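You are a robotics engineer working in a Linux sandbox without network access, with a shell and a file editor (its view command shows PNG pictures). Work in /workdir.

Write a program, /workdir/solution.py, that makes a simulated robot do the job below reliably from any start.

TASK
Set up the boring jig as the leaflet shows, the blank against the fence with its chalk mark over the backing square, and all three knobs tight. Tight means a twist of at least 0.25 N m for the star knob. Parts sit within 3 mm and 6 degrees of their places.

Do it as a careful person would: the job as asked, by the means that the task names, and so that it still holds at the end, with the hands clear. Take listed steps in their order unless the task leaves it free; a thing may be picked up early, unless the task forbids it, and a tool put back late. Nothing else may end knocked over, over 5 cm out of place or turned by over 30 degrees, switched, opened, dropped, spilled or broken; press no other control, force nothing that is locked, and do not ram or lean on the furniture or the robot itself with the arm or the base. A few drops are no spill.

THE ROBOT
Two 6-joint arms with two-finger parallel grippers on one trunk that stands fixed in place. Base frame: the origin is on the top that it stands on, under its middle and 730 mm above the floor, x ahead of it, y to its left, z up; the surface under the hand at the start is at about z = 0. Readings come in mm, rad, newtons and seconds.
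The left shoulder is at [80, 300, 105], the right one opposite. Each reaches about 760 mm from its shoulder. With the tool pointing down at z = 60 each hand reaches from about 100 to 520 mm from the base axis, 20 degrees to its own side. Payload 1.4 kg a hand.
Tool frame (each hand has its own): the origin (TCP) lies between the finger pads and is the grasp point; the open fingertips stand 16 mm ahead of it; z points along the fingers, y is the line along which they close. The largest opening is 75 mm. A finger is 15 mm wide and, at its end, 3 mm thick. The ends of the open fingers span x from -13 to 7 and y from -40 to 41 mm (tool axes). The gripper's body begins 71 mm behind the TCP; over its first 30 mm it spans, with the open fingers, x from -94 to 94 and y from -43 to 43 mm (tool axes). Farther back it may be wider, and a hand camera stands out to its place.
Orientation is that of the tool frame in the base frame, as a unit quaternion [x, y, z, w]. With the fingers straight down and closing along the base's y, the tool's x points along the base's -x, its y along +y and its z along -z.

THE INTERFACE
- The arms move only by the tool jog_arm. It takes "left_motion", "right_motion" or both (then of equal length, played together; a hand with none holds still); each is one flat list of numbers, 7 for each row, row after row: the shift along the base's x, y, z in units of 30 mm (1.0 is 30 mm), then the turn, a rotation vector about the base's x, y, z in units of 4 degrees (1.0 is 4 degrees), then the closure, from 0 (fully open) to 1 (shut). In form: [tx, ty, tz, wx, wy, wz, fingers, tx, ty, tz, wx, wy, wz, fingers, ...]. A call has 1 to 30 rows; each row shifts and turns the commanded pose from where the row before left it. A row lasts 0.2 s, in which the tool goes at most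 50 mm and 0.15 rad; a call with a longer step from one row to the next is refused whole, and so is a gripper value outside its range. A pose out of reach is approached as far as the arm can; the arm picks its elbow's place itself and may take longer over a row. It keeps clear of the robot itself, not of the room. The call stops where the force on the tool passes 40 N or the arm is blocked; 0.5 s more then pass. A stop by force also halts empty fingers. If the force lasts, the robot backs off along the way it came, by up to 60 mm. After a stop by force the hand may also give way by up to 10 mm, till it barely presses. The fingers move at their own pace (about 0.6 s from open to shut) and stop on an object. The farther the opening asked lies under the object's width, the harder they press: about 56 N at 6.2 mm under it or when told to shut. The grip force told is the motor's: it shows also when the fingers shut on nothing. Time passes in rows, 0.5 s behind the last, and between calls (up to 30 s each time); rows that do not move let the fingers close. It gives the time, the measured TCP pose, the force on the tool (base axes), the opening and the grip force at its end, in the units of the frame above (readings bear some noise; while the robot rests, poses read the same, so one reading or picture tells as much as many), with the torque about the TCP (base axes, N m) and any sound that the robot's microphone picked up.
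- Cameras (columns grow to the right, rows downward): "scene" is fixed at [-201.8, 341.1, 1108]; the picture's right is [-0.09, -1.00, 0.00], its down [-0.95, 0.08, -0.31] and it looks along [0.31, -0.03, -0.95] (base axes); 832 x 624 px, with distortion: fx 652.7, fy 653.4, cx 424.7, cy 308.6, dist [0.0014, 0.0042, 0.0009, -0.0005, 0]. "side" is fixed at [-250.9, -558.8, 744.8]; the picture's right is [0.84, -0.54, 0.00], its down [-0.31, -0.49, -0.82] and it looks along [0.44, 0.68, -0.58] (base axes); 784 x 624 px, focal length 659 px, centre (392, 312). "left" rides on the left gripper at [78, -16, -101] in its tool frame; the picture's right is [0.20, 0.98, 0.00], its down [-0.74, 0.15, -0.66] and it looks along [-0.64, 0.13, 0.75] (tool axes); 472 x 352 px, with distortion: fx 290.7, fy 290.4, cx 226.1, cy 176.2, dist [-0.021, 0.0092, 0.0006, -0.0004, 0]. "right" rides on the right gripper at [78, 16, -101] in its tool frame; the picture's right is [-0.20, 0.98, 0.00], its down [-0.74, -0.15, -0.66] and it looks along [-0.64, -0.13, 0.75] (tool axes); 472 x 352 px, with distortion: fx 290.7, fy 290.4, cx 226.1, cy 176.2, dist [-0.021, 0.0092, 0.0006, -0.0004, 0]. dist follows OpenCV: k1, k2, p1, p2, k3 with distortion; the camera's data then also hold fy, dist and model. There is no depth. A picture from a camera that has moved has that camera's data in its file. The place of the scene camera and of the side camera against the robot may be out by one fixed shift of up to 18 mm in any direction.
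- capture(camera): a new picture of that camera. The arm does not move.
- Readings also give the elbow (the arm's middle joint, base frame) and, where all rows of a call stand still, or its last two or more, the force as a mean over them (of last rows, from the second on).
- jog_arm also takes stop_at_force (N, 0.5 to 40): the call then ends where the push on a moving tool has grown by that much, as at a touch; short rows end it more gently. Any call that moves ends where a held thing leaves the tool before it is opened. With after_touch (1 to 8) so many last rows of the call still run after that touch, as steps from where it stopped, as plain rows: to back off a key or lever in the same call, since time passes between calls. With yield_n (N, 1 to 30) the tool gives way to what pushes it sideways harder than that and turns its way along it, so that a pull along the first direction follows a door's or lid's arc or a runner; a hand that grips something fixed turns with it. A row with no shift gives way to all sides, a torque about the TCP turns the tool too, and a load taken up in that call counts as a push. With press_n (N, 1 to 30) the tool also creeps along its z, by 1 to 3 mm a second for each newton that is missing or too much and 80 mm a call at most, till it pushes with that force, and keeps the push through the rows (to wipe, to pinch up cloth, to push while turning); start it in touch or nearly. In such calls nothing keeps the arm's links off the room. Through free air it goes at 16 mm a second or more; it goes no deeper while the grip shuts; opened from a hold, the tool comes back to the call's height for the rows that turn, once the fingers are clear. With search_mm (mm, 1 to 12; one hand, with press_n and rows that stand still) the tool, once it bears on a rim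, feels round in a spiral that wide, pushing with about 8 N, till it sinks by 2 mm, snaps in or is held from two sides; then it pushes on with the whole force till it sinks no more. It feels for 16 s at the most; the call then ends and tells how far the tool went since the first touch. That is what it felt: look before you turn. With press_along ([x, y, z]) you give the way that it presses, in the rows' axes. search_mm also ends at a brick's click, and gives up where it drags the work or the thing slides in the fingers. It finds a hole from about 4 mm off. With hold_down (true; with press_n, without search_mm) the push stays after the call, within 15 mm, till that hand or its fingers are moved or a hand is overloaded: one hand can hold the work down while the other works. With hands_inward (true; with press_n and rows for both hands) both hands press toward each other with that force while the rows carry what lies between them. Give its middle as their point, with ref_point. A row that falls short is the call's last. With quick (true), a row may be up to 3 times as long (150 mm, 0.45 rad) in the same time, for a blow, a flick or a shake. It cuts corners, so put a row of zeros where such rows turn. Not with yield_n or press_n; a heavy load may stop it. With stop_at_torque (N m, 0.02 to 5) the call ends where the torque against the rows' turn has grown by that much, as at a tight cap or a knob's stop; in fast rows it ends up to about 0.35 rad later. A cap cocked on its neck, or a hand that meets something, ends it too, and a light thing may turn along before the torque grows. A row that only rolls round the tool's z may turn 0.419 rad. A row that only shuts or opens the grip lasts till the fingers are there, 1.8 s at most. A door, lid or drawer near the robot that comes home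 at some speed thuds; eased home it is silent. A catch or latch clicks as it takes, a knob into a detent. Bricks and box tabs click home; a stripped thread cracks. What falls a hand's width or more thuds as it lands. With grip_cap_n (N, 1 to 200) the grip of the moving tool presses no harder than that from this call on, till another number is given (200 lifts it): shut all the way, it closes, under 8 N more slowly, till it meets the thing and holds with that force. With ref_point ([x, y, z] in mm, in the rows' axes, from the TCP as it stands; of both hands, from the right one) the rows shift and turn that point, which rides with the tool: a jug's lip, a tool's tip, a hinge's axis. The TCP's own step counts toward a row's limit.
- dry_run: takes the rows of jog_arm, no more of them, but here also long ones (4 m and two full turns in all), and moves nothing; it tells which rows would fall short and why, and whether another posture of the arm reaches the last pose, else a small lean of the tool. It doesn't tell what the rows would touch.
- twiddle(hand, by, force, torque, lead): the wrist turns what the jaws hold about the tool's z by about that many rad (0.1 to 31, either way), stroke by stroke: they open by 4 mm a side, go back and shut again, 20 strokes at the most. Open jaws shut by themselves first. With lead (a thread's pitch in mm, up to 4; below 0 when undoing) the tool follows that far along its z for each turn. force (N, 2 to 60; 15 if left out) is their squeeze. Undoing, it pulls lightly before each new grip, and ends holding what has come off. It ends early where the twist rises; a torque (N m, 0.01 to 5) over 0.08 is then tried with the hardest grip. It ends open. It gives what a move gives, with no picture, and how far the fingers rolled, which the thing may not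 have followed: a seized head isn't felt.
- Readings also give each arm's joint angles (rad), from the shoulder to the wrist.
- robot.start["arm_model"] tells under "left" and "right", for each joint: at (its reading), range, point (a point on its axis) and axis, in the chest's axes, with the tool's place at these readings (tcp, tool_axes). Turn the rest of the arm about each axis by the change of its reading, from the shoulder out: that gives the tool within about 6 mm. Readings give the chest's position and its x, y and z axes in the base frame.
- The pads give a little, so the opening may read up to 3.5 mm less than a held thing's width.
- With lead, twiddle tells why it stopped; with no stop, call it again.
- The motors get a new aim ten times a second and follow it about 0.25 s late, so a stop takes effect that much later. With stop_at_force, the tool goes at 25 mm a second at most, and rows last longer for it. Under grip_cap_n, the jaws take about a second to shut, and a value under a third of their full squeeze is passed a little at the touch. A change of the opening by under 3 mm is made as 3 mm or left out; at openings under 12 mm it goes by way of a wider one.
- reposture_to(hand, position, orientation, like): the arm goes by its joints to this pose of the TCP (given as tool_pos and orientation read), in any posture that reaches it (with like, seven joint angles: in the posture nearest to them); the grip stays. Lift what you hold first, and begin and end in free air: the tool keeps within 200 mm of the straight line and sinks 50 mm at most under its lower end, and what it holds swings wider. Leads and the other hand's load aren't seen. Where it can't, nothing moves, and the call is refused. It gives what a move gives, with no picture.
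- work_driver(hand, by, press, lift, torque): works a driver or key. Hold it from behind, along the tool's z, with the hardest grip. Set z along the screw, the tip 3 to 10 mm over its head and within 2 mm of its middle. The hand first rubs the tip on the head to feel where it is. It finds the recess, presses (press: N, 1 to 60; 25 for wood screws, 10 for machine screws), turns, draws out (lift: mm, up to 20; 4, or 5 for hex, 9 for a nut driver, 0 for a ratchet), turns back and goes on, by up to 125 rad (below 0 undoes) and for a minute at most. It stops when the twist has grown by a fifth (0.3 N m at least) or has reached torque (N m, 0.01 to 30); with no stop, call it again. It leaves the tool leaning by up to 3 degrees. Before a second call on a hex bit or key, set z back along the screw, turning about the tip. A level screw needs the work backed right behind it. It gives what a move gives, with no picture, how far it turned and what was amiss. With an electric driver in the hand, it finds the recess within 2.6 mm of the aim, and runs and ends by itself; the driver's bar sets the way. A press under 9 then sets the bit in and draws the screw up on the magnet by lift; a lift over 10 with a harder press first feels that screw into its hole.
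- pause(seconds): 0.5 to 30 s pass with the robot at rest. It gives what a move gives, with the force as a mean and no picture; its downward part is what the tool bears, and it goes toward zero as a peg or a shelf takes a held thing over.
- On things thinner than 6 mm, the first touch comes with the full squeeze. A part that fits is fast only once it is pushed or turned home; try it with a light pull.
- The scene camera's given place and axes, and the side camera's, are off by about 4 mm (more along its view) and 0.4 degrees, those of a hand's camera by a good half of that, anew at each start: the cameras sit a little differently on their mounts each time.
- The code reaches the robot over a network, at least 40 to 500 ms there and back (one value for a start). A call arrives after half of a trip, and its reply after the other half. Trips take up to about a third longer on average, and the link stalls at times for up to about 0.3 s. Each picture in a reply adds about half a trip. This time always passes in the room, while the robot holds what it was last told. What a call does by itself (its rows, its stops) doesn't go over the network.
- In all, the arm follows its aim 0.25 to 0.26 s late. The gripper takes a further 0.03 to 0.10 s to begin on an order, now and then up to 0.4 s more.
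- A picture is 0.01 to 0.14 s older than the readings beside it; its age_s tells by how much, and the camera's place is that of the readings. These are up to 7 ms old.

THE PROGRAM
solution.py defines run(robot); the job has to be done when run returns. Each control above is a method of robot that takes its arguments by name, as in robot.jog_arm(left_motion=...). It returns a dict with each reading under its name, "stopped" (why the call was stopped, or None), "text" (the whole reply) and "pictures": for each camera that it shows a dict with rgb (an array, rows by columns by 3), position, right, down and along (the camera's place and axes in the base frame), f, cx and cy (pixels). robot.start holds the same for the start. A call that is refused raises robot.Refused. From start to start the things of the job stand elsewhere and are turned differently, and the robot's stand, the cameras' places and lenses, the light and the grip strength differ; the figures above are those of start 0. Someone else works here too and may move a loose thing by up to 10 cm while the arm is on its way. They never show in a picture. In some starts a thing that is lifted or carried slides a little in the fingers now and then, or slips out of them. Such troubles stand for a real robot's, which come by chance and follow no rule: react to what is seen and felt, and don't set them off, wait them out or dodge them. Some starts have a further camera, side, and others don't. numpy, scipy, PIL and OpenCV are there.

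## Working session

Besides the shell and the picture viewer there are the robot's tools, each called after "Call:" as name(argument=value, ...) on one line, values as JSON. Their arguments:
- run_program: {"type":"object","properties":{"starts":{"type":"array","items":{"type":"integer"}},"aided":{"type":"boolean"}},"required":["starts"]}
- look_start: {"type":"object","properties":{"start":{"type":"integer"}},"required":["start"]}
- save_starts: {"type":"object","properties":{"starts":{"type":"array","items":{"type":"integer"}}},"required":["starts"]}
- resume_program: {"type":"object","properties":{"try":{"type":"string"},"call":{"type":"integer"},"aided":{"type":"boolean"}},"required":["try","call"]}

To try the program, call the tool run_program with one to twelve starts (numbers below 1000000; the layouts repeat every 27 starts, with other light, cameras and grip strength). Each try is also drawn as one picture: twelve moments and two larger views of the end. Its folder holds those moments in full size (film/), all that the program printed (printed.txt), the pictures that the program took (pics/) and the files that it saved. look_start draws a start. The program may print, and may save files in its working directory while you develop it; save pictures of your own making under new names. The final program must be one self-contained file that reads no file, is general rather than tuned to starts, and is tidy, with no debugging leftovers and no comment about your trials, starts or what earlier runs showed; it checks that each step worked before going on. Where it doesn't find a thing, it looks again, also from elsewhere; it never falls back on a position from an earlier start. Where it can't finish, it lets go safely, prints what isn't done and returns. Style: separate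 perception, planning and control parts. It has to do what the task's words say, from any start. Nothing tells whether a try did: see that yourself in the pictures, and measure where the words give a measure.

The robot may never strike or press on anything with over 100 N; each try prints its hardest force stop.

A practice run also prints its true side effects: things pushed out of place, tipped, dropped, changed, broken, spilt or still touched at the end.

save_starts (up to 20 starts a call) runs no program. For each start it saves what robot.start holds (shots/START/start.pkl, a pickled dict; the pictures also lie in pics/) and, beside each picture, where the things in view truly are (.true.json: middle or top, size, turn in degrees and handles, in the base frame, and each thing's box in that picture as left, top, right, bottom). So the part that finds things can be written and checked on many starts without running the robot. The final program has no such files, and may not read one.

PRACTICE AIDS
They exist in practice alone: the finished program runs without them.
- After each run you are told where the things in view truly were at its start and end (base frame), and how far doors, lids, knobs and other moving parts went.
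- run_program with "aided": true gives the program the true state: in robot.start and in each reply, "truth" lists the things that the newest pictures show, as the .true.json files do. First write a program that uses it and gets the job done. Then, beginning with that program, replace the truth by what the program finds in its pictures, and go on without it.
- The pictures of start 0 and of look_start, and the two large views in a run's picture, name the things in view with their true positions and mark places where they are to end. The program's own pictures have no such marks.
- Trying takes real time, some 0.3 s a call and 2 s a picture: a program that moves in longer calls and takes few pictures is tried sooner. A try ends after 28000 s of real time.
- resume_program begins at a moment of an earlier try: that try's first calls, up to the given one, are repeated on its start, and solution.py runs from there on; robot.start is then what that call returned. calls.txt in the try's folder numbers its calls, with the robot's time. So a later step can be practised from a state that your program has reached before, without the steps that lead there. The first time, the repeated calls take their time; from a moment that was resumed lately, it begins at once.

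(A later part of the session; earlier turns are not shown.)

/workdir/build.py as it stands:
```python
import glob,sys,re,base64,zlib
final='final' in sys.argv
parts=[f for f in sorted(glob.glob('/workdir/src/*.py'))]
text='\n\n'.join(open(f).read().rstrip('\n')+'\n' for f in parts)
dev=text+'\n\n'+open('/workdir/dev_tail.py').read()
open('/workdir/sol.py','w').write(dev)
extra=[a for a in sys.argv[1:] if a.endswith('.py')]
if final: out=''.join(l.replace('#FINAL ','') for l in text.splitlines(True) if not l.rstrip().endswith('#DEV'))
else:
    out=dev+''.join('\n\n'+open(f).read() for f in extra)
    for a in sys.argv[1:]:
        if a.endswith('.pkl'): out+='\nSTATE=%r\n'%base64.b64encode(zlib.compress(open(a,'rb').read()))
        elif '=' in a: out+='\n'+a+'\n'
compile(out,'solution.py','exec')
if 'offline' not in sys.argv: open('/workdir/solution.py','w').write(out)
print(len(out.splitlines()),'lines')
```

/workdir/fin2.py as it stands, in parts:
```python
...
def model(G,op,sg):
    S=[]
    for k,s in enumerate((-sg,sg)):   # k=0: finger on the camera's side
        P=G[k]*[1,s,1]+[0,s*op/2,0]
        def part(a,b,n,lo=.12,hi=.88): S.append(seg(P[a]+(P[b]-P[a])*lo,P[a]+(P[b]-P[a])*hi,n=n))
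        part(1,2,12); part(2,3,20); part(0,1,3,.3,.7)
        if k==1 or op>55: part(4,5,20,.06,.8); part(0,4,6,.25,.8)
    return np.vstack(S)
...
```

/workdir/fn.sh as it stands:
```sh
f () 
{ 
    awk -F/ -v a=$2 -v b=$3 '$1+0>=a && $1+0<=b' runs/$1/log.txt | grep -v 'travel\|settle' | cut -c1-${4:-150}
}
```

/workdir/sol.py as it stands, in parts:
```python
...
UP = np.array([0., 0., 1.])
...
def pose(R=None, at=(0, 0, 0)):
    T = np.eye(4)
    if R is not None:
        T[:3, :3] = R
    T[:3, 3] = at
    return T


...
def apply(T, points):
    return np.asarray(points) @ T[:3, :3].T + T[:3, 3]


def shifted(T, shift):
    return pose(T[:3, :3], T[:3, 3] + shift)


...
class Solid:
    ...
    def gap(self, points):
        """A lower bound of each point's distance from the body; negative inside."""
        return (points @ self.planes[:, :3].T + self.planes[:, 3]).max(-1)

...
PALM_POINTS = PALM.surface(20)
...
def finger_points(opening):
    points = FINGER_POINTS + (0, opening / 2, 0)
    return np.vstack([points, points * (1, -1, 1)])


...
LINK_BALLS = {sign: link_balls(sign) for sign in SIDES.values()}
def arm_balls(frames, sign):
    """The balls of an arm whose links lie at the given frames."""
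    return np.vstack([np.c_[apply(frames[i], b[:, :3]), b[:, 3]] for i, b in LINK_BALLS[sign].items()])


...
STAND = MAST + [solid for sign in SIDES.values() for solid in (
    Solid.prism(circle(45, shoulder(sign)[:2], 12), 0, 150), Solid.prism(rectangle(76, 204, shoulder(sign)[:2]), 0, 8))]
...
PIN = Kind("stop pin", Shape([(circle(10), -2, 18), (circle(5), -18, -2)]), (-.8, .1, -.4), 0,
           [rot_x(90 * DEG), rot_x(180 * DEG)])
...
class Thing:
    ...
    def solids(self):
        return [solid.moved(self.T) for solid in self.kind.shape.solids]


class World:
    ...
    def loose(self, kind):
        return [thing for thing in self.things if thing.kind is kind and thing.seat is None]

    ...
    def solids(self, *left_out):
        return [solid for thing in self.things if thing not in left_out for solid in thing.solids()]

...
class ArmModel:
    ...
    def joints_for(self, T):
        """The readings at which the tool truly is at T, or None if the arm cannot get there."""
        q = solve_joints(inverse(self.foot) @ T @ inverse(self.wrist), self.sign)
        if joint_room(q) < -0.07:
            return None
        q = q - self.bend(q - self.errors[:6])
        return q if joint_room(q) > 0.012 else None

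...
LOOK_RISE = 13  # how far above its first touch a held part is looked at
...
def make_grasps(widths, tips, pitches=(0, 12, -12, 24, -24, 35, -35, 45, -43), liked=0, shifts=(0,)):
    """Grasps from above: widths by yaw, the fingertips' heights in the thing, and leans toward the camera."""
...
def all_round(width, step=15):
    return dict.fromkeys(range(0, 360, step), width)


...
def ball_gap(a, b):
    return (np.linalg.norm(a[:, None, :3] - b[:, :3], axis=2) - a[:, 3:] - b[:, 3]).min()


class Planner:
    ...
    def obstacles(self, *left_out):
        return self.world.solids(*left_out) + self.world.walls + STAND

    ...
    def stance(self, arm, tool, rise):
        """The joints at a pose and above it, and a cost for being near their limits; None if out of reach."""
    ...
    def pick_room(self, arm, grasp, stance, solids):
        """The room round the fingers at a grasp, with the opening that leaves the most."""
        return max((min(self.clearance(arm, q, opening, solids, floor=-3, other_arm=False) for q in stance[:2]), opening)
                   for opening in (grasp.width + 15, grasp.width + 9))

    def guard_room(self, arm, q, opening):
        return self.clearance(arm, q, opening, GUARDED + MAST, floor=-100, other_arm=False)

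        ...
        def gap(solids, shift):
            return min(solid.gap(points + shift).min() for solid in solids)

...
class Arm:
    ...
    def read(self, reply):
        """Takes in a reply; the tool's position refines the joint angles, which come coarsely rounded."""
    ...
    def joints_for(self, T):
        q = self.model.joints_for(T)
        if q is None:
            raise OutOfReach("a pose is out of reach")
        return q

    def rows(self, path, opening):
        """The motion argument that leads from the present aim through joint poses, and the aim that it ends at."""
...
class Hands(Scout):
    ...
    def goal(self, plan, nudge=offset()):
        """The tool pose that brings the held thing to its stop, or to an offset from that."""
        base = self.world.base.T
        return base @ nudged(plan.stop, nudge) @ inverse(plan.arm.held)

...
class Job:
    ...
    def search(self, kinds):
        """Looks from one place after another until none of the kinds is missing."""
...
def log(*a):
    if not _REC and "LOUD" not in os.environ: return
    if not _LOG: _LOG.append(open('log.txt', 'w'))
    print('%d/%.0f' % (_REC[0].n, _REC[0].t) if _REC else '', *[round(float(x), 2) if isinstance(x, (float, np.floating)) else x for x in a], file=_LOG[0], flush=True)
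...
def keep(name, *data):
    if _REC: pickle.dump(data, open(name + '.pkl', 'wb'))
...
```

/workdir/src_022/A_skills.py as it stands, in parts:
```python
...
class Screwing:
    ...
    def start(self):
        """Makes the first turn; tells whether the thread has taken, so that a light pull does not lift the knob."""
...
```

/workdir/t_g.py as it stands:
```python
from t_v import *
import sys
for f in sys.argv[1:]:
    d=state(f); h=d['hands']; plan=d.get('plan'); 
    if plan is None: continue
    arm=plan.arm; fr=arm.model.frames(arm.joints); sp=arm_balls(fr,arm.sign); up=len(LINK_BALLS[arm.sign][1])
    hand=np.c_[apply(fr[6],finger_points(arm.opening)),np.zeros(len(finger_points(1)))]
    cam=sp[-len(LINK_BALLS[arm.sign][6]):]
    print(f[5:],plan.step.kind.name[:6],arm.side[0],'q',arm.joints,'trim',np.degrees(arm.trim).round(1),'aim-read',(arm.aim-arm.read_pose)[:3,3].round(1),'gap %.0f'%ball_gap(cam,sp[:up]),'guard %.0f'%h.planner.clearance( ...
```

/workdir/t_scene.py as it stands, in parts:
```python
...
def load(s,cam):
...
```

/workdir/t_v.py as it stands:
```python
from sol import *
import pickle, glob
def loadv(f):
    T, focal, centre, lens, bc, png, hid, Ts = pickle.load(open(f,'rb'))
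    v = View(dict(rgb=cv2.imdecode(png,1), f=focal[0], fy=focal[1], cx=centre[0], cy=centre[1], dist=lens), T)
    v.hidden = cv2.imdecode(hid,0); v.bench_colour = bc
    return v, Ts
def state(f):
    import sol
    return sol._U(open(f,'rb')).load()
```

View /workdir/v/a.png

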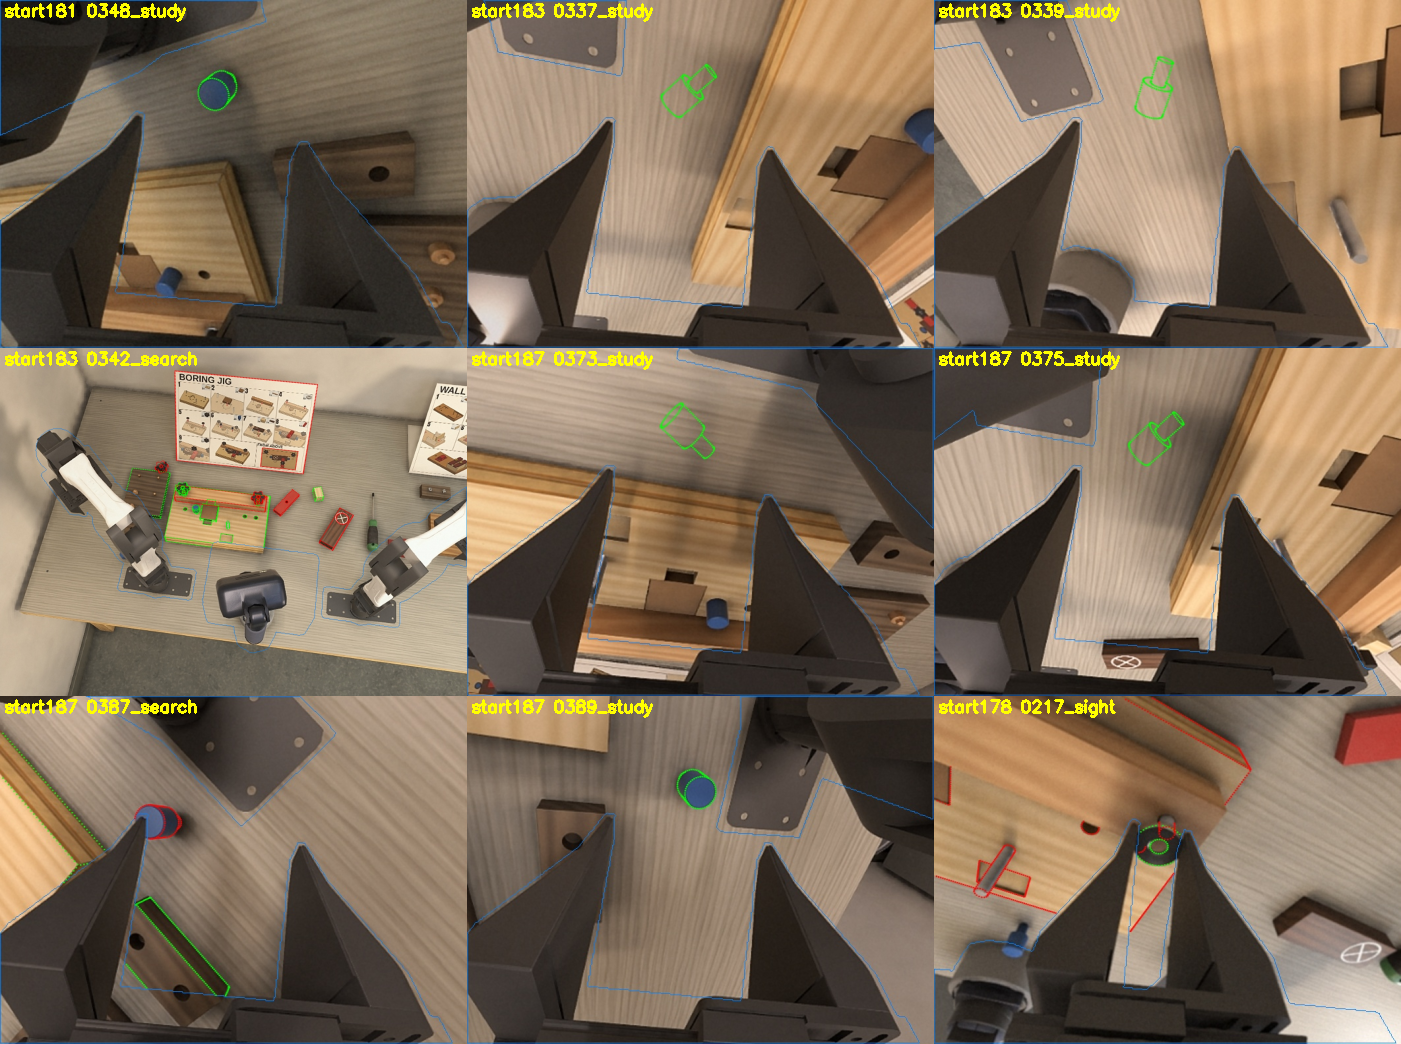

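```bash
cd /workdir && cat > x30.py <<'E'
def experiment(job, d):
    h = job.hands; pl = h.planner; robot = h.robot
    for a in h.arms: a.read(robot.start); a.aim = a.read_pose
    arm = h.arms[0]; pin = job.world.loose(PIN)[0]; rec = []
    grasps = make_grasps(all_round(20, 30), (6,), pitches=(0, 24, -24, 45, -43, 55, 65))
    for at in ((129, 368, 18), (120, 412, 18)):
        pin.T = pose(at=at)
        for g in grasps:
            tool = pin.T @ g.T
            st = pl.stance(arm, tool, 26)
            if not st: continue
            low, above = st[:2]
            room = pl.guard_room(arm, low, 29); real = pl.pick_room(arm, g, st, pl.obstacles())[0]
            over = np.r_[above[0], 0, 1.6, 1.45, np.pi / 2, above[5]]
            path = np.vstack([np.linspace(arm.aim_joints, over, 5)[1:], np.linspace(over, above, 4)[1:], np.linspace(above, low, 3)[1:]])
            text = robot.dry_run(**arm.rows(path, 29)[0])["text"]
            log(at[0], round(np.degrees(np.arctan2(g.T[1, 1], g.T[0, 1]))), g.pitch, low, 'guard', room, 'real', real, text[:330].replace('left hand would fall short', '').replace('the arm would meet the robot', ''))
            rec.append((low, above, text))
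    keep('dry', rec)
E
python3 build.py x30.py runs/025_start181/state_0346.pkl
```

```text
2841 lines
```

Call:
run_program(starts=[181])

```text
start 181: the program ran to its end; ended at 10 s after 80 calls; force stops 0; side effects: none; picture: runs/026_start181/film.png
truly, at the start (base frame, mm): backing square middle [171.0, -148.0, 6.0], turned -161.0 degrees; beech fence middle [467.0, 161.0, 15.0], turned 102.0 degrees; washer middle [333.0, 494.0, 25.0], turned -95.0 degrees; stop pin middle [474.0, 535.0, 18.0], turned -42.0 degrees; washer middle [283.0, 498.0, 25.0], turned -95.0 degrees; stop pin middle [129.0, 368.0, 18.0], turned -112.0 degrees; opener blank middle [342.0, -150.0, 11.0], turned -83.0 degrees; heel block middle [291.0, -12.0, 13.0], turned -98.0 degrees; clamp bar middle [461.0, -62.0, 7.0], turned 63.0 degrees; star knob middle [470.0, 446.0, 12.0], turned 7.0 degrees; star knob middle [391.0, 407.0, 27.0], turned 19.0 degrees; star knob middle [328.0, 430.0, 27.0], turned -95.0 degrees; cross screwdriver middle [338.0, -275.0, 15.0], turned 0.0 degrees; cast opener middle [258.0, -365.0, 17.0], turned 0.0 degrees; cross screw middle [463.0, -448.0, 24.0], turned -90.0 degrees; stop holder middle [208.0, 435.0, 10.0], turned -90.0 degrees
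truly, at the end (base frame, mm): backing square middle [171.0, -148.0, 6.0], turned -161.0 degrees; beech fence middle [467.0, 161.0, 15.0], turned 102.0 degrees; washer middle [333.0, 494.0, 25.0], turned -95.0 degrees; stop pin middle [474.0, 535.0, 18.0], turned -42.0 degrees; washer middle [283.0, 498.0, 25.0], turned -95.0 degrees; stop pin middle [129.0, 368.0, 18.0], turned -112.0 degrees; opener blank middle [342.0, -150.0, 11.0], turned -83.0 degrees; heel block middle [291.0, -12.0, 13.0], turned -98.0 degrees; clamp bar middle [461.0, -62.0, 7.0], turned 63.0 degrees; star knob middle [470.0, 446.0, 12.0], turned 7.0 degrees; star knob middle [391.0, 407.0, 27.0], turned 19.0 degrees; star knob middle [328.0, 430.0, 27.0], turned -95.0 degrees; cross screwdriver middle [338.0, -275.0, 15.0], turned 0.0 degrees; cast opener middle [258.0, -365.0, 17.0], turned 0.0 degrees; cross screw middle [463.0, -448.0, 24.0], turned -90.0 degrees; stop holder middle [208.0, 435.0, 10.0], turned -90.0 degrees
```

```bash
cd /workdir && head -3 runs/026_start181/log.txt | cut -c1-500; cut -d' ' -f2- runs/026_start181/log.txt | sed "s/: row.*(row/ r/; s/: 's body; / /; s/every row is in reach/OK/" | cut -c1-150
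```

```text
347/0 129 90 0 [-0.53 -0.55  2.56  1.13  1.61 -0.51] guard -19.6 real -18.06 : row 7, 8, 9 (row 7: 's body; short by 12.0 mm and 0.0 rad; no clear posture reaches the last pose from here; it does with the tool turned by [-0.192, 0.175, 0.017] rad about the base axes)
348/0 129 90 24 [-1.05 -0.93  2.66  1.19  1.25 -1.  ] guard -28.61 real -24.56 : row 7, 8, 9 (row 7: 's body; short by 39.0 mm and 0.052 rad; no clear posture reaches the last pose from here)
349/0 129 90 -24 [-0.35 -0.08  2.41  1.21  1.75 -0.3 ] guard -14.12 real -14.12 : row 8, 9 (row 8: 's body; short by 4.0 mm and 0.0 rad; no clear posture reaches the last pose from here; it does with the tool turned by [-0.244, 0.0, 0.105] rad about the base axes)
129 90 0 [-0.53 -0.55  2.56  1.13  1.61 -0.51] guard -19.6 real -18.06  r 7 short by 12.0 mm and 0.0 rad; no clear posture reaches the last pose from 
129 90 24 [-1.05 -0.93  2.66  1.19  1.25 -1.  ] guard -28.61 real -24.56  r 7 short by 39.0 mm and 0.052 rad; no clear posture reaches the last pose f
129 90 -24 [-0.35 -0.08  2.41  1.21  1.75 -0.3 ] guard -14.12 real -14.12  r 8 short by 4.0 mm and 0.0 rad; no clear posture reaches the last pose fro
129 90 -43 [-0.29  0.28  2.28  1.32  1.81 -0.19] guard -6.11 real -18.69 OK
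129 120 0 [-0.68 -0.51  2.54  1.11  1.61 -0.14] guard -51.31 real -51.31  r 7 short by 38.0 mm and 0.017 rad; no clear posture reaches the last pose f
129 120 24 [-0.86 -1.07  2.69  1.12  1.47 -0.3 ] guard -43.49 real -45.3  r 7 short by 58.0 mm and 0.087 rad; no clear posture reaches the last pose f
129 120 -24 [-0.63 -0.02  2.35  1.23  1.65 -0.08] guard -20.99 real -20.99  r 7 short by 6.0 mm and 0.017 rad; no clear posture reaches the last pose 
129 120 -43 [-0.61  0.33  2.21  1.35  1.67 -0.04] guard -3.72 real -3.72 OK
129 150 0 [-0.84 -0.51  2.54  1.11  1.61  0.23] guard -20.9 real -20.9  r 7 short by 10.0 mm and 0.0 rad; no clear posture reaches the last pose from 
129 150 24 [-0.61 -1.06  2.69  1.12  1.78  0.42] guard -33.55 real -27.22  r 7 short by 7.0 mm and 0.017 rad; no clear posture reaches the last pose f
129 150 -24 [-0.91 -0.02  2.36  1.23  1.56  0.15] guard -6.35 real -6.35  r 7 short by 8.0 mm and 0.017 rad; no clear posture reaches the last pose fr
129 150 -43 [-0.93  0.33  2.21  1.35  1.53  0.11] guard 5.72 real 1.37  r 7 short by 10.0 mm and 0.052 rad; no clear posture reaches the last pose fro
129 180 0 [-0.99 -0.56  2.56  1.13  1.61  0.6 ] guard -0.29 real 7.45  r 7 short by 11.0 mm and 0.0 rad; no clear posture reaches the last pose from h
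129 180 24 [-0.44 -0.91  2.65  1.2   1.99  1.11] guard -31.43 real -24.56  r 7 short by 30.0 mm and 0.052 rad; no clear posture reaches the last pose 
129 180 -24 [-1.19 -0.09  2.41  1.21  1.46  0.37] guard 1.71 real 7.62  r 7 short by 13.0 mm and 0.035 rad; no clear posture reaches the last pose fro
129 180 -43 [-1.25  0.26  2.29  1.31  1.4   0.26] guard -0.58 real 1.97  r 7 short by 23.0 mm and 0.087 rad; no clear posture reaches the last pose fr
129 -150 0 [-1.12 -0.64  2.59  1.18  1.61  0.99] guard -23.72 real -14.06  r 7 short by 34.0 mm and 0.017 rad; no clear posture reaches the last pose 
129 -150 24 [-0.4  -0.72  2.6   1.31  2.03  1.72] guard -24.86 real -15.33  r 7 short by 37.0 mm and 0.07 rad; no clear posture reaches the last pose 
129 -150 -24 [-1.47 -0.22  2.51  1.19  1.38  0.6 ] guard -13.21 real 6.64  r 7 short by 25.0 mm and 0.052 rad; no clear posture reaches the last pose 
129 -150 -43 [-1.59  0.15  2.43  1.25  1.28  0.41] guard -17.06 real 7.54  r 7 short by 30.0 mm and 0.122 rad; no clear posture reaches the last pose 
129 -120 0 [-1.19 -0.74  2.63  1.25  1.61  1.44] guard -26.33 real -17.7  r 7 short by 37.0 mm and 0.017 rad; no clear posture reaches the last pose f
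129 -120 -24 [-1.77 -0.43  2.64  1.21  1.3   0.82] guard -27.34 real -17.68  r 7 short by 45.0 mm and 0.07 rad; no clear posture reaches the last pose
129 -120 -43 [-1.97 -0.02  2.6   1.2   1.19  0.53] guard -28.76 real -13.0  r 7 short by 51.0 mm and 0.157 rad; no clear posture reaches the last pose
129 -90 0 [-1.16 -0.86  2.66  1.34  1.62  2.  ] guard -43.57 real -33.92  r 7 short by 55.0 mm and 0.017 rad; no clear posture reaches the last pose f
129 -90 -24 [-2.1  -0.72  2.75  1.32  1.26  1.02] guard -50.73 real -41.43  r 7 short by 76.0 mm and 0.122 rad; no clear posture reaches the last pose
129 -90 -43 [-2.45 -0.25  2.77  1.22  1.16  0.57] guard -51.1 real -41.44  r 6 short by 3.0 mm and 0.0 rad; no clear posture reaches the last pose fro
129 0 0 [-0.32 -0.85  2.66  1.34  1.61 -1.88] guard -45.42 real -39.08  r 7 short by 47.0 mm and 0.017 rad; no clear posture reaches the last pose fro
129 0 -24 [ 0.56 -0.68  2.74  1.31  1.95 -0.95] guard -50.8 real -41.14  r 7 short by 64.0 mm and 0.122 rad; no clear posture reaches the last pose fr
129 0 -43 [ 0.89 -0.21  2.76  1.21  2.05 -0.53] guard -51.16 real -41.51  r 7 short by 91.0 mm and 0.262 rad; no clear posture reaches the last pose f
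129 30 0 [-0.31 -0.73  2.63  1.25  1.61 -1.34] guard -26.66 real -17.0  r 7 short by 33.0 mm and 0.017 rad; no clear posture reaches the last pose fro
129 30 -24 [ 0.23 -0.39  2.62  1.21  1.91 -0.76] guard -26.77 real -17.11  r 7 short by 39.0 mm and 0.087 rad; no clear posture reaches the last pose 
129 30 -43 [ 0.42  0.01  2.58  1.2   2.02 -0.47] guard -21.44 real -18.69  r 7 short by 39.0 mm and 0.122 rad; no clear posture reaches the last pose 
129 60 0 [-0.39 -0.62  2.59  1.18  1.61 -0.9 ] guard -23.72 real -14.06  r 7 short by 29.0 mm and 0.017 rad; no clear posture reaches the last pose fr
129 60 24 [-1.09 -0.74  2.61  1.29  1.2  -1.61] guard -27.74 real -18.08  r 7 short by 40.0 mm and 0.07 rad; no clear posture reaches the last pose fr
129 60 -24 [-0.06 -0.2   2.5   1.2   1.84 -0.53] guard -2.32 real 6.67  r 7 short by 16.0 mm and 0.035 rad; no clear posture reaches the last pose fro
129 60 -43 [ 0.05  0.17  2.41  1.25  1.92 -0.34] guard -5.16 real -35.46 OK
120 90 0 [-0.81 -0.45  2.51  1.08  1.61 -0.8 ] guard 12.59 real 7.45 OK
120 90 24 [-1.31 -0.68  2.59  1.11  1.21 -1.27] guard -8.35 real 1.31  r 7 short by 16.0 mm and 0.035 rad; no clear posture reaches the last pose from
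120 90 -24 [-0.57 -0.04  2.37  1.18  1.83 -0.51] guard 12.09 real 7.62 OK
120 90 45 [-1.85 -0.5   2.61  1.29  0.87 -1.94] guard -9.62 real 0.04  r 7 short by 34.0 mm and 0.105 rad; no clear posture reaches the last pose from
120 90 -43 [-0.48  0.29  2.25  1.29  1.93 -0.34] guard 11.79 real -5.68 OK
120 120 0 [-0.92 -0.39  2.48  1.05  1.61 -0.39] guard -19.6 real -19.3  r 7 short by 9.0 mm and 0.0 rad; no clear posture reaches the last pose from h
120 120 24 [-1.23 -0.84  2.65  1.    1.35 -0.65] guard -27.08 real -17.42  r 7 short by 23.0 mm and 0.035 rad; no clear posture reaches the last pose 
120 120 -24 [-0.81  0.06  2.27  1.22  1.73 -0.24] guard 0.78 real 0.78 OK
120 120 45 [-1.87 -0.99  2.75  1.16  0.85 -1.26] guard -35.19 real -25.53  r 7 short by 35.0 mm and 0.105 rad; no clear posture reaches the last pose 
120 120 -43 [-0.76  0.39  2.12  1.37  1.78 -0.16] guard 7.45 real 1.39 OK
120 120 55 [-2.26 -0.78  2.79  1.36  0.67 -1.84] guard -45.92 real -36.26  r 7 short by 76.0 mm and 0.244 rad; no clear posture reaches the last pose 
120 150 0 [-1.05 -0.37  2.46  1.04  1.61  0.01] guard -27.61 real -27.61  r 7 short by 14.0 mm and 0.0 rad; no clear posture reaches the last pose fro
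120 150 24 [-1.06 -0.91  2.67  0.96  1.6  -0.  ] guard -64.34 real -59.93  r 7 short by 49.0 mm and 0.087 rad; no clear posture reaches the last pose 
120 150 -24 [-1.05  0.09  2.23  1.23  1.62  0.02] guard 2.15 real 2.16 OK
120 150 45 [-1.11 -1.5   2.83  1.02  1.56 -0.04] guard -65.75 real -56.09  r 6 short by 8.0 mm and 0.035 rad; no clear posture reaches the last pose f
120 150 -43 [-1.05  0.42  2.07  1.4   1.62  0.02] guard 2.0 real 2.14 OK
120 180 0 [-1.18 -0.39  2.47  1.05  1.61  0.4 ] guard -3.76 real 5.9  r 7 short by 4.0 mm and 0.0 rad; no clear posture reaches the last pose from her
120 180 24 [-0.89 -0.85  2.65  1.    1.87  0.64] guard -3.97 real 5.69  r 8 short by 10.0 mm and 0.0 rad; no clear posture reaches the last pose from 
120 180 -24 [-1.29  0.06  2.26  1.22  1.5   0.27] guard 0.57 real 7.62  r 8 short by 15.0 mm and 0.0 rad; no clear posture reaches the last pose from 
120 180 45 [-0.25 -1.03  2.76  1.16  2.36  1.23] guard -32.07 real -22.41  r 7 short by 17.0 mm and 0.052 rad; no clear posture reaches the last pose 
120 180 -43 [-1.34  0.39  2.11  1.38  1.46  0.2 ] guard 2.34 real 7.54  r 8 short by 14.0 mm and 0.0 rad; no clear posture reaches the last pose from 
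120 180 55 [ 0.15 -0.82  2.8   1.36  2.55  1.84] guard -42.79 real -33.13  r 7 short by 70.0 mm and 0.244 rad; no clear posture reaches the last pose 
120 -150 0 [-1.3  -0.45  2.51  1.08  1.61  0.81] guard -2.6 real 7.45  r 7 short by 12.0 mm and 0.0 rad; no clear posture reaches the last pose from h
120 -150 24 [-0.8  -0.69  2.6   1.11  2.01  1.28] guard -10.44 real -0.78  r 7 short by 11.0 mm and 0.017 rad; no clear posture reaches the last pose 
120 -150 -24 [-1.53 -0.04  2.36  1.18  1.4   0.54] guard -2.13 real 7.62  r 7 short by 16.0 mm and 0.035 rad; no clear posture reaches the last pose f
120 -150 45 [-0.25 -0.52  2.63  1.29  2.36  1.96] guard -13.11 real -4.45  r 7 short by 28.0 mm and 0.087 rad; no clear posture reaches the last pose 
120 -150 -43 [-1.62  0.29  2.24  1.3   1.3   0.38] guard -2.04 real 7.54  r 7 short by 21.0 mm and 0.105 rad; no clear posture reaches the last pose f
120 -120 0 [-1.38 -0.54  2.55  1.12  1.62  1.26] guard -7.96 real 7.45  r 7 short by 10.0 mm and 0.0 rad; no clear posture reaches the last pose from 
120 -120 24 [-0.8  -0.52  2.53  1.24  2.02  1.85] guard -1.38 real 7.47  r 7 short by 5.0 mm and 0.017 rad; no clear posture reaches the last pose fro
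120 -120 -24 [-1.77 -0.22  2.5   1.14  1.3   0.82] guard -8.03 real 7.62  r 7 short by 15.0 mm and 0.035 rad; no clear posture reaches the last pose f
120 -120 -43 [-1.92  0.13  2.43  1.2   1.16  0.57] guard -9.17 real 7.54  r 7 short by 25.0 mm and 0.087 rad; no clear posture reaches the last pose f
120 -90 0 [-1.39 -0.65  2.6   1.19  1.62  1.77] guard -8.67 real 0.99  r 7 short by 16.0 mm and 0.0 rad; no clear posture reaches the last pose from h
120 -90 -24 [-1.98 -0.49  2.66  1.14  1.23  1.15] guard -17.35 real 1.01  r 7 short by 26.0 mm and 0.052 rad; no clear posture reaches the last pose f
120 -90 -43 [-2.25 -0.12  2.66  1.12  1.05  0.76] guard -28.09 real 1.14  r 7 short by 35.0 mm and 0.105 rad; no clear posture reaches the last pose f
120 -60 -24 [-2.11 -0.9   2.78  1.25  1.19  1.57] guard -53.13 real -43.47  r 7 short by 71.0 mm and 0.105 rad; no clear posture reaches the last pose
120 0 -24 [-0.   -0.93  2.79  1.27  2.03 -1.56] guard -53.87 real -44.21  r 7 short by 70.0 mm and 0.122 rad; no clear posture reaches the last pose f
120 0 -43 [ 0.59 -0.49  2.89  1.22  2.21 -0.82] guard -53.4 real -44.4  r 7 short by 90.0 mm and 0.262 rad; no clear posture reaches the last pose fro
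120 30 0 [-0.72 -0.65  2.6   1.19  1.61 -1.76] guard -11.84 real -2.18  r 7 short by 20.0 mm and 0.017 rad; no clear posture reaches the last pose fro
120 30 -24 [-0.12 -0.5   2.67  1.15  1.99 -1.12] guard -13.43 real -3.77  r 7 short by 25.0 mm and 0.052 rad; no clear posture reaches the last pose f
120 30 -43 [ 0.15 -0.12  2.68  1.12  2.17 -0.73] guard -13.67 real -16.66  r 7 short by 25.0 mm and 0.087 rad; no clear posture reaches the last pose 
120 60 0 [-0.73 -0.54  2.55  1.13  1.61 -1.24] guard 2.81 real 7.45  r 7 short by 12.0 mm and 0.0 rad; no clear posture reaches the last pose from her
120 60 24 [-1.31 -0.51  2.52  1.24  1.21 -1.84] guard -5.24 real 7.47  r 7 short by 18.0 mm and 0.035 rad; no clear posture reaches the last pose from
120 60 -24 [-0.33 -0.22  2.51  1.14  1.92 -0.8 ] guard 4.82 real 7.62  r 7 short by 4.0 mm and 0.017 rad; no clear posture reaches the last pose from 
120 60 -43 [-0.18  0.13  2.45  1.19  2.07 -0.53] guard 4.56 real -22.99  r 7 short by 4.0 mm and 0.017 rad; no clear posture reaches the last pose fro
```

```bash
cd /workdir && grep -h survey runs/025_start181/log.txt runs/025_start183/log.txt runs/025_start187/log.txt | cut -c1-620; cat > t_p1.py <<'E'
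from t_v import *
import sys
d=state(sys.argv[1]); h=d['hands']; pl=h.planner; arm=h.arms[0]; w=h.world; pin=w.loose(PIN)[0]; pin.T=pose(at=(float(sys.argv[2]),float(sys.argv[3]),18))
def parts(q,opening):
    frames=arm.model.frames(q); sp=arm_balls(frames,arm.sign); up=len(LINK_BALLS[arm.sign][1])
    hand=np.vstack([np.c_[finger_points(opening),np.zeros(len(finger_points(1)))],np.c_[PALM_POINTS,np.full(len(PALM_POINTS),5)]]); hand[:,:3]=apply(frames[6],hand[:,:3])
    body=np.vstack([hand,sp[up:]+(0,0,0,4)])
    g=lambda S: min((s.gap(body[:,:3])-body[:,3]).min() for s in S)
    ends=np.vstack([hand[::7],sp[-len(LINK_BALLS[arm.sign][6]):]])
    return min(g(w.solids(pin)),(body[:,2]-body[:,3]).min()+3),g(STAND),ball_gap(ends,sp[:up])
for tip in (2,10):
  print('tip',tip)
  for pitch in (-24,-30,-35,-40,-43,-48):
    row=[]
    for yaw in range(0,91,10):
        g=make_grasps({yaw:20},(tip,),pitches=(pitch,))[0]; st=pl.stance(arm,pin.T@g.T,26)
        row.append('%3d/%3d/%3d'%tuple(np.min([parts(q,29) for q in st[:2]],0)) if st else '     -     ')
    print(pitch,' '.join(row))
E
python3 t_p1.py runs/025_start181/state_0346.pkl 129 368
```

```text
23/70 survey [('base', 277, 200, 38, 1.0), ('aflet', 610, 203, 137, 1.0), ('fence', 466, 160, 14, 1.27), ('blank', 341, -150, 9, 1.29), ('p bar', 460, -63, 6, 1.29), ('quare', 170, -148, 5, 1.1), ('block', 290, -12, 12, 1.25), (' knob', 469, 445, 11, 0.84), ('p pin', 474, 534, 17, 1.32), ('board', 338, 463, 7, 1.03), ('older', 207, 437, 9, 1.13), ('p pin', 128, 369, 17, 1.24), ('asher', 333, 495, 24, 0.75), ('asher', 283, 500, 24, 0.74), (' knob', 390, 407, 26, 0.85), (' knob', 327, 431, 26, 0.81)] []
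24/70 survey [('base', 277, 149, 38, 1.0), ('aflet', 552, 112, 138, 1.0), ('board', 341, 394, 7, 1.23), ('fence', 407, 153, 14, 1.52), ('blank', 296, -213, 11, 1.18), ('older', 206, 385, 9, 1.23), ('p bar', 366, -54, 6, 1.38), ('quare', 206, -114, 5, 1.22), ('block', 408, -151, 12, 1.21), (' knob', 458, 414, 11, 0.8), (' knob', 436, 362, 11, 0.55), (' knob', 292, 355, 26, 0.82), ('p pin', 132, 181, 17, 1.34), ('asher', 282, 426, 24, 0.58), ('asher', 332, 426, 24, 0.47), ('p pin', 144, 199, 9, 0.89)] []
25/74 survey [('base', 277, 199, 38, 1.0), ('aflet', 595, 152, 137, 1.0), ('board', 358, 456, 7, 1.31), ('fence', 447, 198, 14, 1.41), ('blank', 195, -98, 11, 1.13), ('older', 207, 436, 9, 1.13), ('p bar', 388, -17, 7, 1.31), ('quare', 96, 33, 5, 1.02), ('block', 464, 4, 12, 1.26), (' knob', 492, 447, 11, 0.78), (' knob', 367, 548, 11, 0.74), (' knob', 351, 424, 26, 0.74), ('p pin', 126, 194, 17, 1.14), ('asher', 349, 487, 24, 0.64), ('asher', 299, 486, 24, 0.63), ('p pin', 140, 214, 9, 0.87)] []
tip 2
-24   8/  2/-14   7/  2/-18   9/  2/-21  13/  2/-21  17/  2/-18  17/  2/-13  19/  2/ -6  20/  7/  1  22/ 13/  9  22/ 13/ 17
-30   3/  4/-13   3/  4/-15   4/  5/-16  13/  7/-15  15/  9/-12  15/ 12/ -8  16/ 15/ -2  18/ 15/  3  21/ 14/  9  22/ 13/ 16
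-35  -5/ 13/-11  -5/ 15/-12  -4/ 18/-11  11/ 17/-10  12/ 17/ -7  12/ 16/ -3  12/ 15/  1  12/ 14/  6  12/ 14/ 11  12/ 13/ 16
-40 -16/ 20/ -8 -16/ 19/ -7  -4/ 19/ -6   1/ 18/ -4   3/ 17/ -2   3/ 15/  1   3/ 15/  5   1/ 14/  9   1/ 13/ 13   2/ 13/ 17
-43 -22/ 20/ -6 -22/ 19/ -5  -7/ 19/ -4  -4/ 18/ -3  -2/ 16/  0  -2/ 15/  2  -2/ 15/  6  -3/ 14/ 10  -4/ 13/ 14   1/ 13/ 18
-48 -18/ 21/ -4 -18/ 20/ -3 -14/ 19/ -2 -14/ 18/  0 -13/ 17/  1 -13/ 16/  4 -13/ 15/  8 -13/ 14/ 11 -11/ 13/ 14   0/ 13/ 18
tip 10
-24  13/ 10/-13  13/ 10/-18  13/ 10/-20  16/ 10/-20  20/ 10/-17  23/ 10/-12  23/ 10/ -5  25/ 10/  1  28/ 13/  9  30/ 18/ 18
-30   5/ 12/-12   8/ 12/-14   9/ 12/-15  14/ 12/-14  19/ 12/-11  20/ 12/ -6  21/ 15/ -1  23/ 19/  4  25/ 19/ 10  30/ 19/ 17
-35   0/ 13/ -9   2/ 15/-10   2/ 18/-10  14/ 20/ -8  17/ 20/ -5  18/ 19/ -1  19/ 19/  2  20/ 19/  7  20/ 19/ 12  20/ 19/ 17
-40  -8/ 22/ -6  -8/ 24/ -7  -4/ 23/ -7   9/ 21/ -5   9/ 19/ -3  11/ 19/  0  11/ 19/  4   9/ 19/  8   9/ 19/ 13   9/ 19/ 18
-43 -14/ 24/ -6 -14/ 24/ -6  -4/ 23/ -5   3/ 21/ -3   5/ 19/ -1   5/ 19/  1   5/ 19/  5   3/ 19/  9   3/ 19/ 13   3/ 19/ 18
-48 -22/ 25/ -5 -22/ 24/ -4  -8/ 23/ -2      -           -           -       -5/ 19/  7  -5/ 19/ 11  -7/ 19/ 14   0/ 19/ 17
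```

```bash
cd /workdir && cat > x30.py <<'E'
import re
def experiment(job, d):
    h = job.hands; pl = h.planner; robot = h.robot
    for a in h.arms: a.read(robot.start); a.aim = a.read_pose
    arm = h.arms[0]; pin = job.world.loose(PIN)[0]; rec = []
    def dry(above, low, opening):
        over = np.r_[above[0], 0, 1.6, 1.45, np.pi / 2, above[5]]
        path = np.vstack([np.linspace(arm.aim_joints, over, 5)[1:], np.linspace(over, above, 4)[1:], np.linspace(above, low, 3)[1:]])
        text = robot.dry_run(**arm.rows(path, opening)[0])["text"]
        rec.append((low, above, opening, text))
        m = re.search(r'\(row (\d).*?short by ([\d.]+)', text)
        return '%s:%2.0f' % (m.group(1), float(m.group(2))) if m else ' ok '
    pin.T = pose(at=(129, 368, 18))
    for tip in (2, 9):
      for pitch in (-24, -35, -43):
        row = []
        for yaw in (0, 15, 30, 45, 60, 75):
            g = make_grasps({yaw: 20}, (tip,), pitches=(pitch,))[0]
            st = pl.stance(arm, pin.T @ g.T, 26)
            row.append('/'.join(dry(st[1], st[0], o) for o in (29, 75)) if st else '    -    ')
        log(tip, pitch, ' | '.join(row))
    keep('dry', rec)
E
python3 build.py x30.py runs/025_start181/state_0346.pkl
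```

```text
2844 lines
```

Call:
run_program(starts=[181])

```text
start 181: the program ran to its end; ended at 9 s after 72 calls; force stops 0; side effects: none; picture: runs/027_start181/film.png
truly, at the start (base frame, mm): backing square middle [171.0, -148.0, 6.0], turned -161.0 degrees; beech fence middle [467.0, 161.0, 15.0], turned 102.0 degrees; washer middle [333.0, 494.0, 25.0], turned -95.0 degrees; stop pin middle [474.0, 535.0, 18.0], turned -42.0 degrees; washer middle [283.0, 498.0, 25.0], turned -95.0 degrees; stop pin middle [129.0, 368.0, 18.0], turned -112.0 degrees; opener blank middle [342.0, -150.0, 11.0], turned -83.0 degrees; heel block middle [291.0, -12.0, 13.0], turned -98.0 degrees; clamp bar middle [461.0, -62.0, 7.0], turned 63.0 degrees; star knob middle [470.0, 446.0, 12.0], turned 7.0 degrees; star knob middle [391.0, 407.0, 27.0], turned 19.0 degrees; star knob middle [328.0, 430.0, 27.0], turned -95.0 degrees; cross screwdriver middle [338.0, -275.0, 15.0], turned 0.0 degrees; cast opener middle [258.0, -365.0, 17.0], turned 0.0 degrees; cross screw middle [463.0, -448.0, 24.0], turned -90.0 degrees; stop holder middle [208.0, 435.0, 10.0], turned -90.0 degrees
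truly, at the end (base frame, mm): backing square middle [171.0, -148.0, 6.0], turned -161.0 degrees; beech fence middle [467.0, 161.0, 15.0], turned 102.0 degrees; washer middle [333.0, 494.0, 25.0], turned -95.0 degrees; stop pin middle [474.0, 535.0, 18.0], turned -42.0 degrees; washer middle [283.0, 498.0, 25.0], turned -95.0 degrees; stop pin middle [129.0, 368.0, 18.0], turned -112.0 degrees; opener blank middle [342.0, -150.0, 11.0], turned -83.0 degrees; heel block middle [291.0, -12.0, 13.0], turned -98.0 degrees; clamp bar middle [461.0, -62.0, 7.0], turned 63.0 degrees; star knob middle [470.0, 446.0, 12.0], turned 7.0 degrees; star knob middle [391.0, 407.0, 27.0], turned 19.0 degrees; star knob middle [328.0, 430.0, 27.0], turned -95.0 degrees; cross screwdriver middle [338.0, -275.0, 15.0], turned 0.0 degrees; cast opener middle [258.0, -365.0, 17.0], turned 0.0 degrees; cross screw middle [463.0, -448.0, 24.0], turned -90.0 degrees; stop holder middle [208.0, 435.0, 10.0], turned -90.0 degrees
```

```bash
cd /workdir && cat runs/027_start181/log.txt; . fn.sh; f 025_start178 124 140 | cut -c1-10 | head -0; awk -F/ '$1+0>=124 && $1+0<=165' runs/025_start178/log.txt | cut -c1-130; python3 t_g.py runs/025_start178/state_01[25]*.pkl
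```

```text
358/0 2 -24 8:10/8:10 | 7: 4/7: 4 | 7: 8/7: 8 | 7: 7/7: 7 | 7:13/7:13 | 7:18/7:18
370/0 2 -35  ok / ok  |  ok / ok  |  ok / ok  | 7: 5/7: 5 | 7:13/7:13 | 7:20/7:20
382/0 2 -43  ok / ok  |  ok / ok  |  ok / ok  | 7: 4/7: 4 | 7:13/7:13 | 7:21/7:21
394/0 9 -24 9:13/9:13 | 8:14/8:14 | 7: 5/7: 5 | 8:12/8:12 | 7: 5/7: 5 | 7: 6/7: 6
406/0 9 -35  ok / ok  |  ok / ok  |  ok / ok  | 8:11/8:11 | 7: 6/7: 6 | 7: 7/7: 7
418/0 9 -43  ok / ok  |  ok / ok  |  ok / ok  | 8:10/8:10 | 7: 7/7: 7 | 7: 8/7: 8
125/294     travel 16 [ 1.39 -1.05  1.8 ]
126/294   base 0.57 0.59 458 [-0.31 -0.05 -0.03  0.07  0.06 -0.  ]
126/294   in hand 0.43 51 [-0.36  0.12 -0.15] [-0.09  0.07  0.01]
126/294   or slid 0.47 51 [-0.72  0.3   0.31] [-0.09 -0.21  0.02]
128/300     gauge [-1.6   1.3   0.02] [ 4.9 -7.5  4.3]
130/302     settle [ 1.81  0.07 -1.36] [ 0.19  0.59 -1.06  0.59  0.21  0.25]
131/304     settle [ 1.57 -1.28  2.02] [ 0.13  0.8  -1.29  0.68  0.25  0.29]
132/304   base 0.6 0.64 439 [ 0.12  0.25 -0.27  0.04 -0.01 -0.  ]
133/307     settle [ 1.48 -0.84  1.95] [ 0.1   0.94 -1.5   0.87  0.22  0.22]
134/310     settle [ 0.96 -2.02  2.12] [ 0.07  0.98 -1.5   0.95  0.23  0.15]
135/312     peck (0, 0, 0) [-0.66  1.87 -0.64] [-1.2 -0.5  3.9]
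137/315     settle [1.37 0.09 0.78] [ 0.08  1.1  -1.5   1.1   0.24  0.12]
138/317     settle [-0.32 -2.82  3.04] [ 0.03  1.06 -1.47  1.03  0.21  0.11]
139/319     peck (0, 0, 0) [ 0.21  2.76 -0.32] [-0.6  1.2  2.1]
141/322     settle [ 0.53 -1.5   0.64] [ 0.08  1.12 -1.5   1.13  0.19  0.18]
142/324     settle [ 0.71 -2.45  3.19] [ 0.07  1.21 -1.5   1.21  0.15  0.2 ]
143/326     peck (0.9, 0, 0) [-0.67  2.02 -0.38] [-1.7  3.4  0.8]
145/329     settle [ 2.25 -1.42  3.42] [ 0.11  1.17 -1.5   1.15  0.18  0.22]
146/331     settle [ 0.47 -1.6   1.54] [ 0.05  1.17 -1.5   1.18  0.14  0.16]
147/334     peck (-0.9, 0, 0) [-0.22  1.79 -0.51] [0.  0.1 4.1]
150/339     travel 1 [ 0.91 -2.44  0.85]
151/339   base 0.59 0.63 461 [-0.28 -0.41  0.25  0.07  0.05 -0.08]
151/339   in hand 0.53 53 [-0.14  0.3   0.03] [0.02 0.21 0.  ]
151/339   or slid 0.53 52 [-1.15  0.44  1.46] [ 0.01 -1.2   0.01]
153/344     gauge [-0.75  1.33 -0.55] [-0.2 -1.8  3.9]
155/347     settle [ 1.88 -3.69  2.88] [ 0.07  1.35 -1.5   1.45  0.07  0.06]
156/349     settle [ 1.37 -2.33  3.  ] [ 0.06  1.38 -1.5   1.33  0.02  0.08]
157/349   base 0.58 0.61 453 [-0.46 -0.61 -0.18  0.03  0.   -0.21]
158/352     settle [ 0.69 -3.01  3.18] [ 0.07  1.36 -1.5   1.27  0.04  0.12]
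159/354     settle [ 0.69 -3.12  3.04] [ 0.08  1.39 -1.5   1.29 -0.01  0.17]
160/357     peck (0, 0, 0) [-0.52  3.65 -0.43] [ 0.4 -0.2  4.6]
162/360     settle [ 0.93 -3.4   3.15] [ 0.12  1.42 -1.5   1.3   0.    0.21]
163/362     settle [ 0.95 -3.02  3.26] [ 0.14  1.43 -1.5   1.27 -0.02  0.22]
164/364     peck (0, 0.9, 0) [-1.23  2.92 -0.24] [0.9 0.4 2.6]
025_start178/state_0125.pkl washer l q [ 1.04  0.7   0.95  1.46  1.58 -1.88] trim [ 0.2  0.6 -1.1  0.6  0.2  0.2] aim-read [ 1.4 -1.   1.8] gap 170 guard 40
025_start178/state_0150.pkl washer l q [ 1.03  0.7   0.95  1.47  1.58 -1.88] trim [ 0.1  1.3 -1.5  1.5  0.1  0.1] aim-read [ 0.9 -2.4  0.9] gap 170 guard 40
```

```bash
cd /workdir && cat > t_p2.py <<'E'
from t_v import *
import sys
np.set_printoptions(precision=3)
for f in sys.argv[1:]:
    d=state(f); h=d['hands']; plan=d['plan']; arm=plan.arm
    above=shifted(h.goal(plan),UP*(plan.depth+LOOK_RISE))
    print(f,'\n read',arm.joints,'\n aim ',arm.aim_joints,'\n goal',arm.model.joints_for(above),'\n trim',arm.trim,'\n tool-goal',(arm.tool-above)[:3,3],'low',arm.model.joints_for(h.goal(plan)), 'errors',np.degrees(arm.model.errors[:6]))
print(pickle.load(open('shots/0/start.pkl','rb'))['arm_model']['left'])
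E
python3 t_p2.py runs/025_start178/state_0125.pkl runs/025_start178/state_0150.pkl runs/025_start178/state_0187.pkl runs/025_start178/state_0216.pkl | cut -c1-1500
```

```text
runs/025_start178/state_0125.pkl 
 read [ 1.039  0.703  0.951  1.464  1.577 -1.876] 
 aim  [ 1.04   0.715  0.925  1.479  1.582 -1.875] 
 goal [ 1.031  0.706  0.933  1.476  1.58  -1.884] 
 trim [ 0.003  0.01  -0.018  0.01   0.004  0.004] 
 tool-goal [-3.879 -1.44  -3.289] low [ 1.032  0.693  1.036  1.387  1.58  -1.884] errors [-0.133  0.585  0.036  1.011 -0.984  1.935]
runs/025_start178/state_0150.pkl 
 read [ 1.029  0.701  0.955  1.469  1.58  -1.883] 
 aim  [ 1.03   0.726  0.908  1.497  1.581 -1.883] 
 goal [ 1.029  0.706  0.934  1.477  1.578 -1.886] 
 trim [ 0.001  0.024 -0.026  0.025  0.001  0.001] 
 tool-goal [-0.826  2.198 -3.052] low [ 1.029  0.693  1.036  1.388  1.578 -1.885] errors [-0.133  0.585  0.036  1.011 -0.984  1.935]
runs/025_start178/state_0187.pkl 
 read [ 1.028  0.7    0.961  1.467  1.569 -1.89 ] 
 aim  [ 1.034  0.733  0.907  1.499  1.575 -1.883] 
 goal [ 1.031  0.707  0.933  1.477  1.574 -1.887] 
 trim [ 0.005  0.026 -0.026  0.026  0.003  0.006] 
 tool-goal [-1.161  3.144 -4.539] low [ 1.031  0.693  1.035  1.388  1.574 -1.887] errors [-0.133  0.585  0.036  1.011 -0.984  1.935]
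runs/025_start178/state_0216.pkl 
 read [ 1.027  0.705  0.959  1.471  1.564 -1.888] 
 aim  [ 1.033  0.733  0.908  1.504  1.57  -1.881] 
 goal [ 1.028  0.707  0.934  1.477  1.57  -1.888] 
 trim [ 0.006  0.026 -0.026  0.026  0.004  0.007] 
 tool-goal [-2.487  2.637 -5.989] low [ 1.028  0.694  1.036  1.388  1.57  -1.887] errors [-0.133  0.585  0.036  1.011 -0.984  1.935]
{'at': [0.00663, 0.44925, 0.0, 1.34041, 1.37881, 1.56748, 0.00873], 'range': [[-2.58309, 3.01942], [-1.53589, 2.05949], [0.0, 0.0], [0.03491, 3.05433], [-1.53589, 1.53589], [0.03491, 3.10669], [-2.05949, 2.05949]], 'point': [[60.0, 300.0, -40.9], [80.0, 299.8, 0.0], [80.0, 299.8, 0.0], [194.7, 299.1, 237.8], [446.8, 297.4, 243.2], [484.3, 297.2, 168.2], [443.9, 297.4, 134.0]], 'axis': [[0.0, 0.0, -1.0], [0.0066, 1.0, 0.0], [0.0, 0.0, 0.0], [0.0066, 1.0, 0.0], [0.0066, 1.0, 0.0], [0.9996, -0.0066, -0.0269], [0.0269, 0.0031, 0.9996]], 'slides': [False, False, False, False, False, False, False], 'tcp': [396.4, 296.9, 4.2], 'tool_axes': [[-0.9996, -0.0022, 0.0269], [-0.0023, 1.0, -0.003], [-0.0269, -0.0031, -0.9996]]}
```

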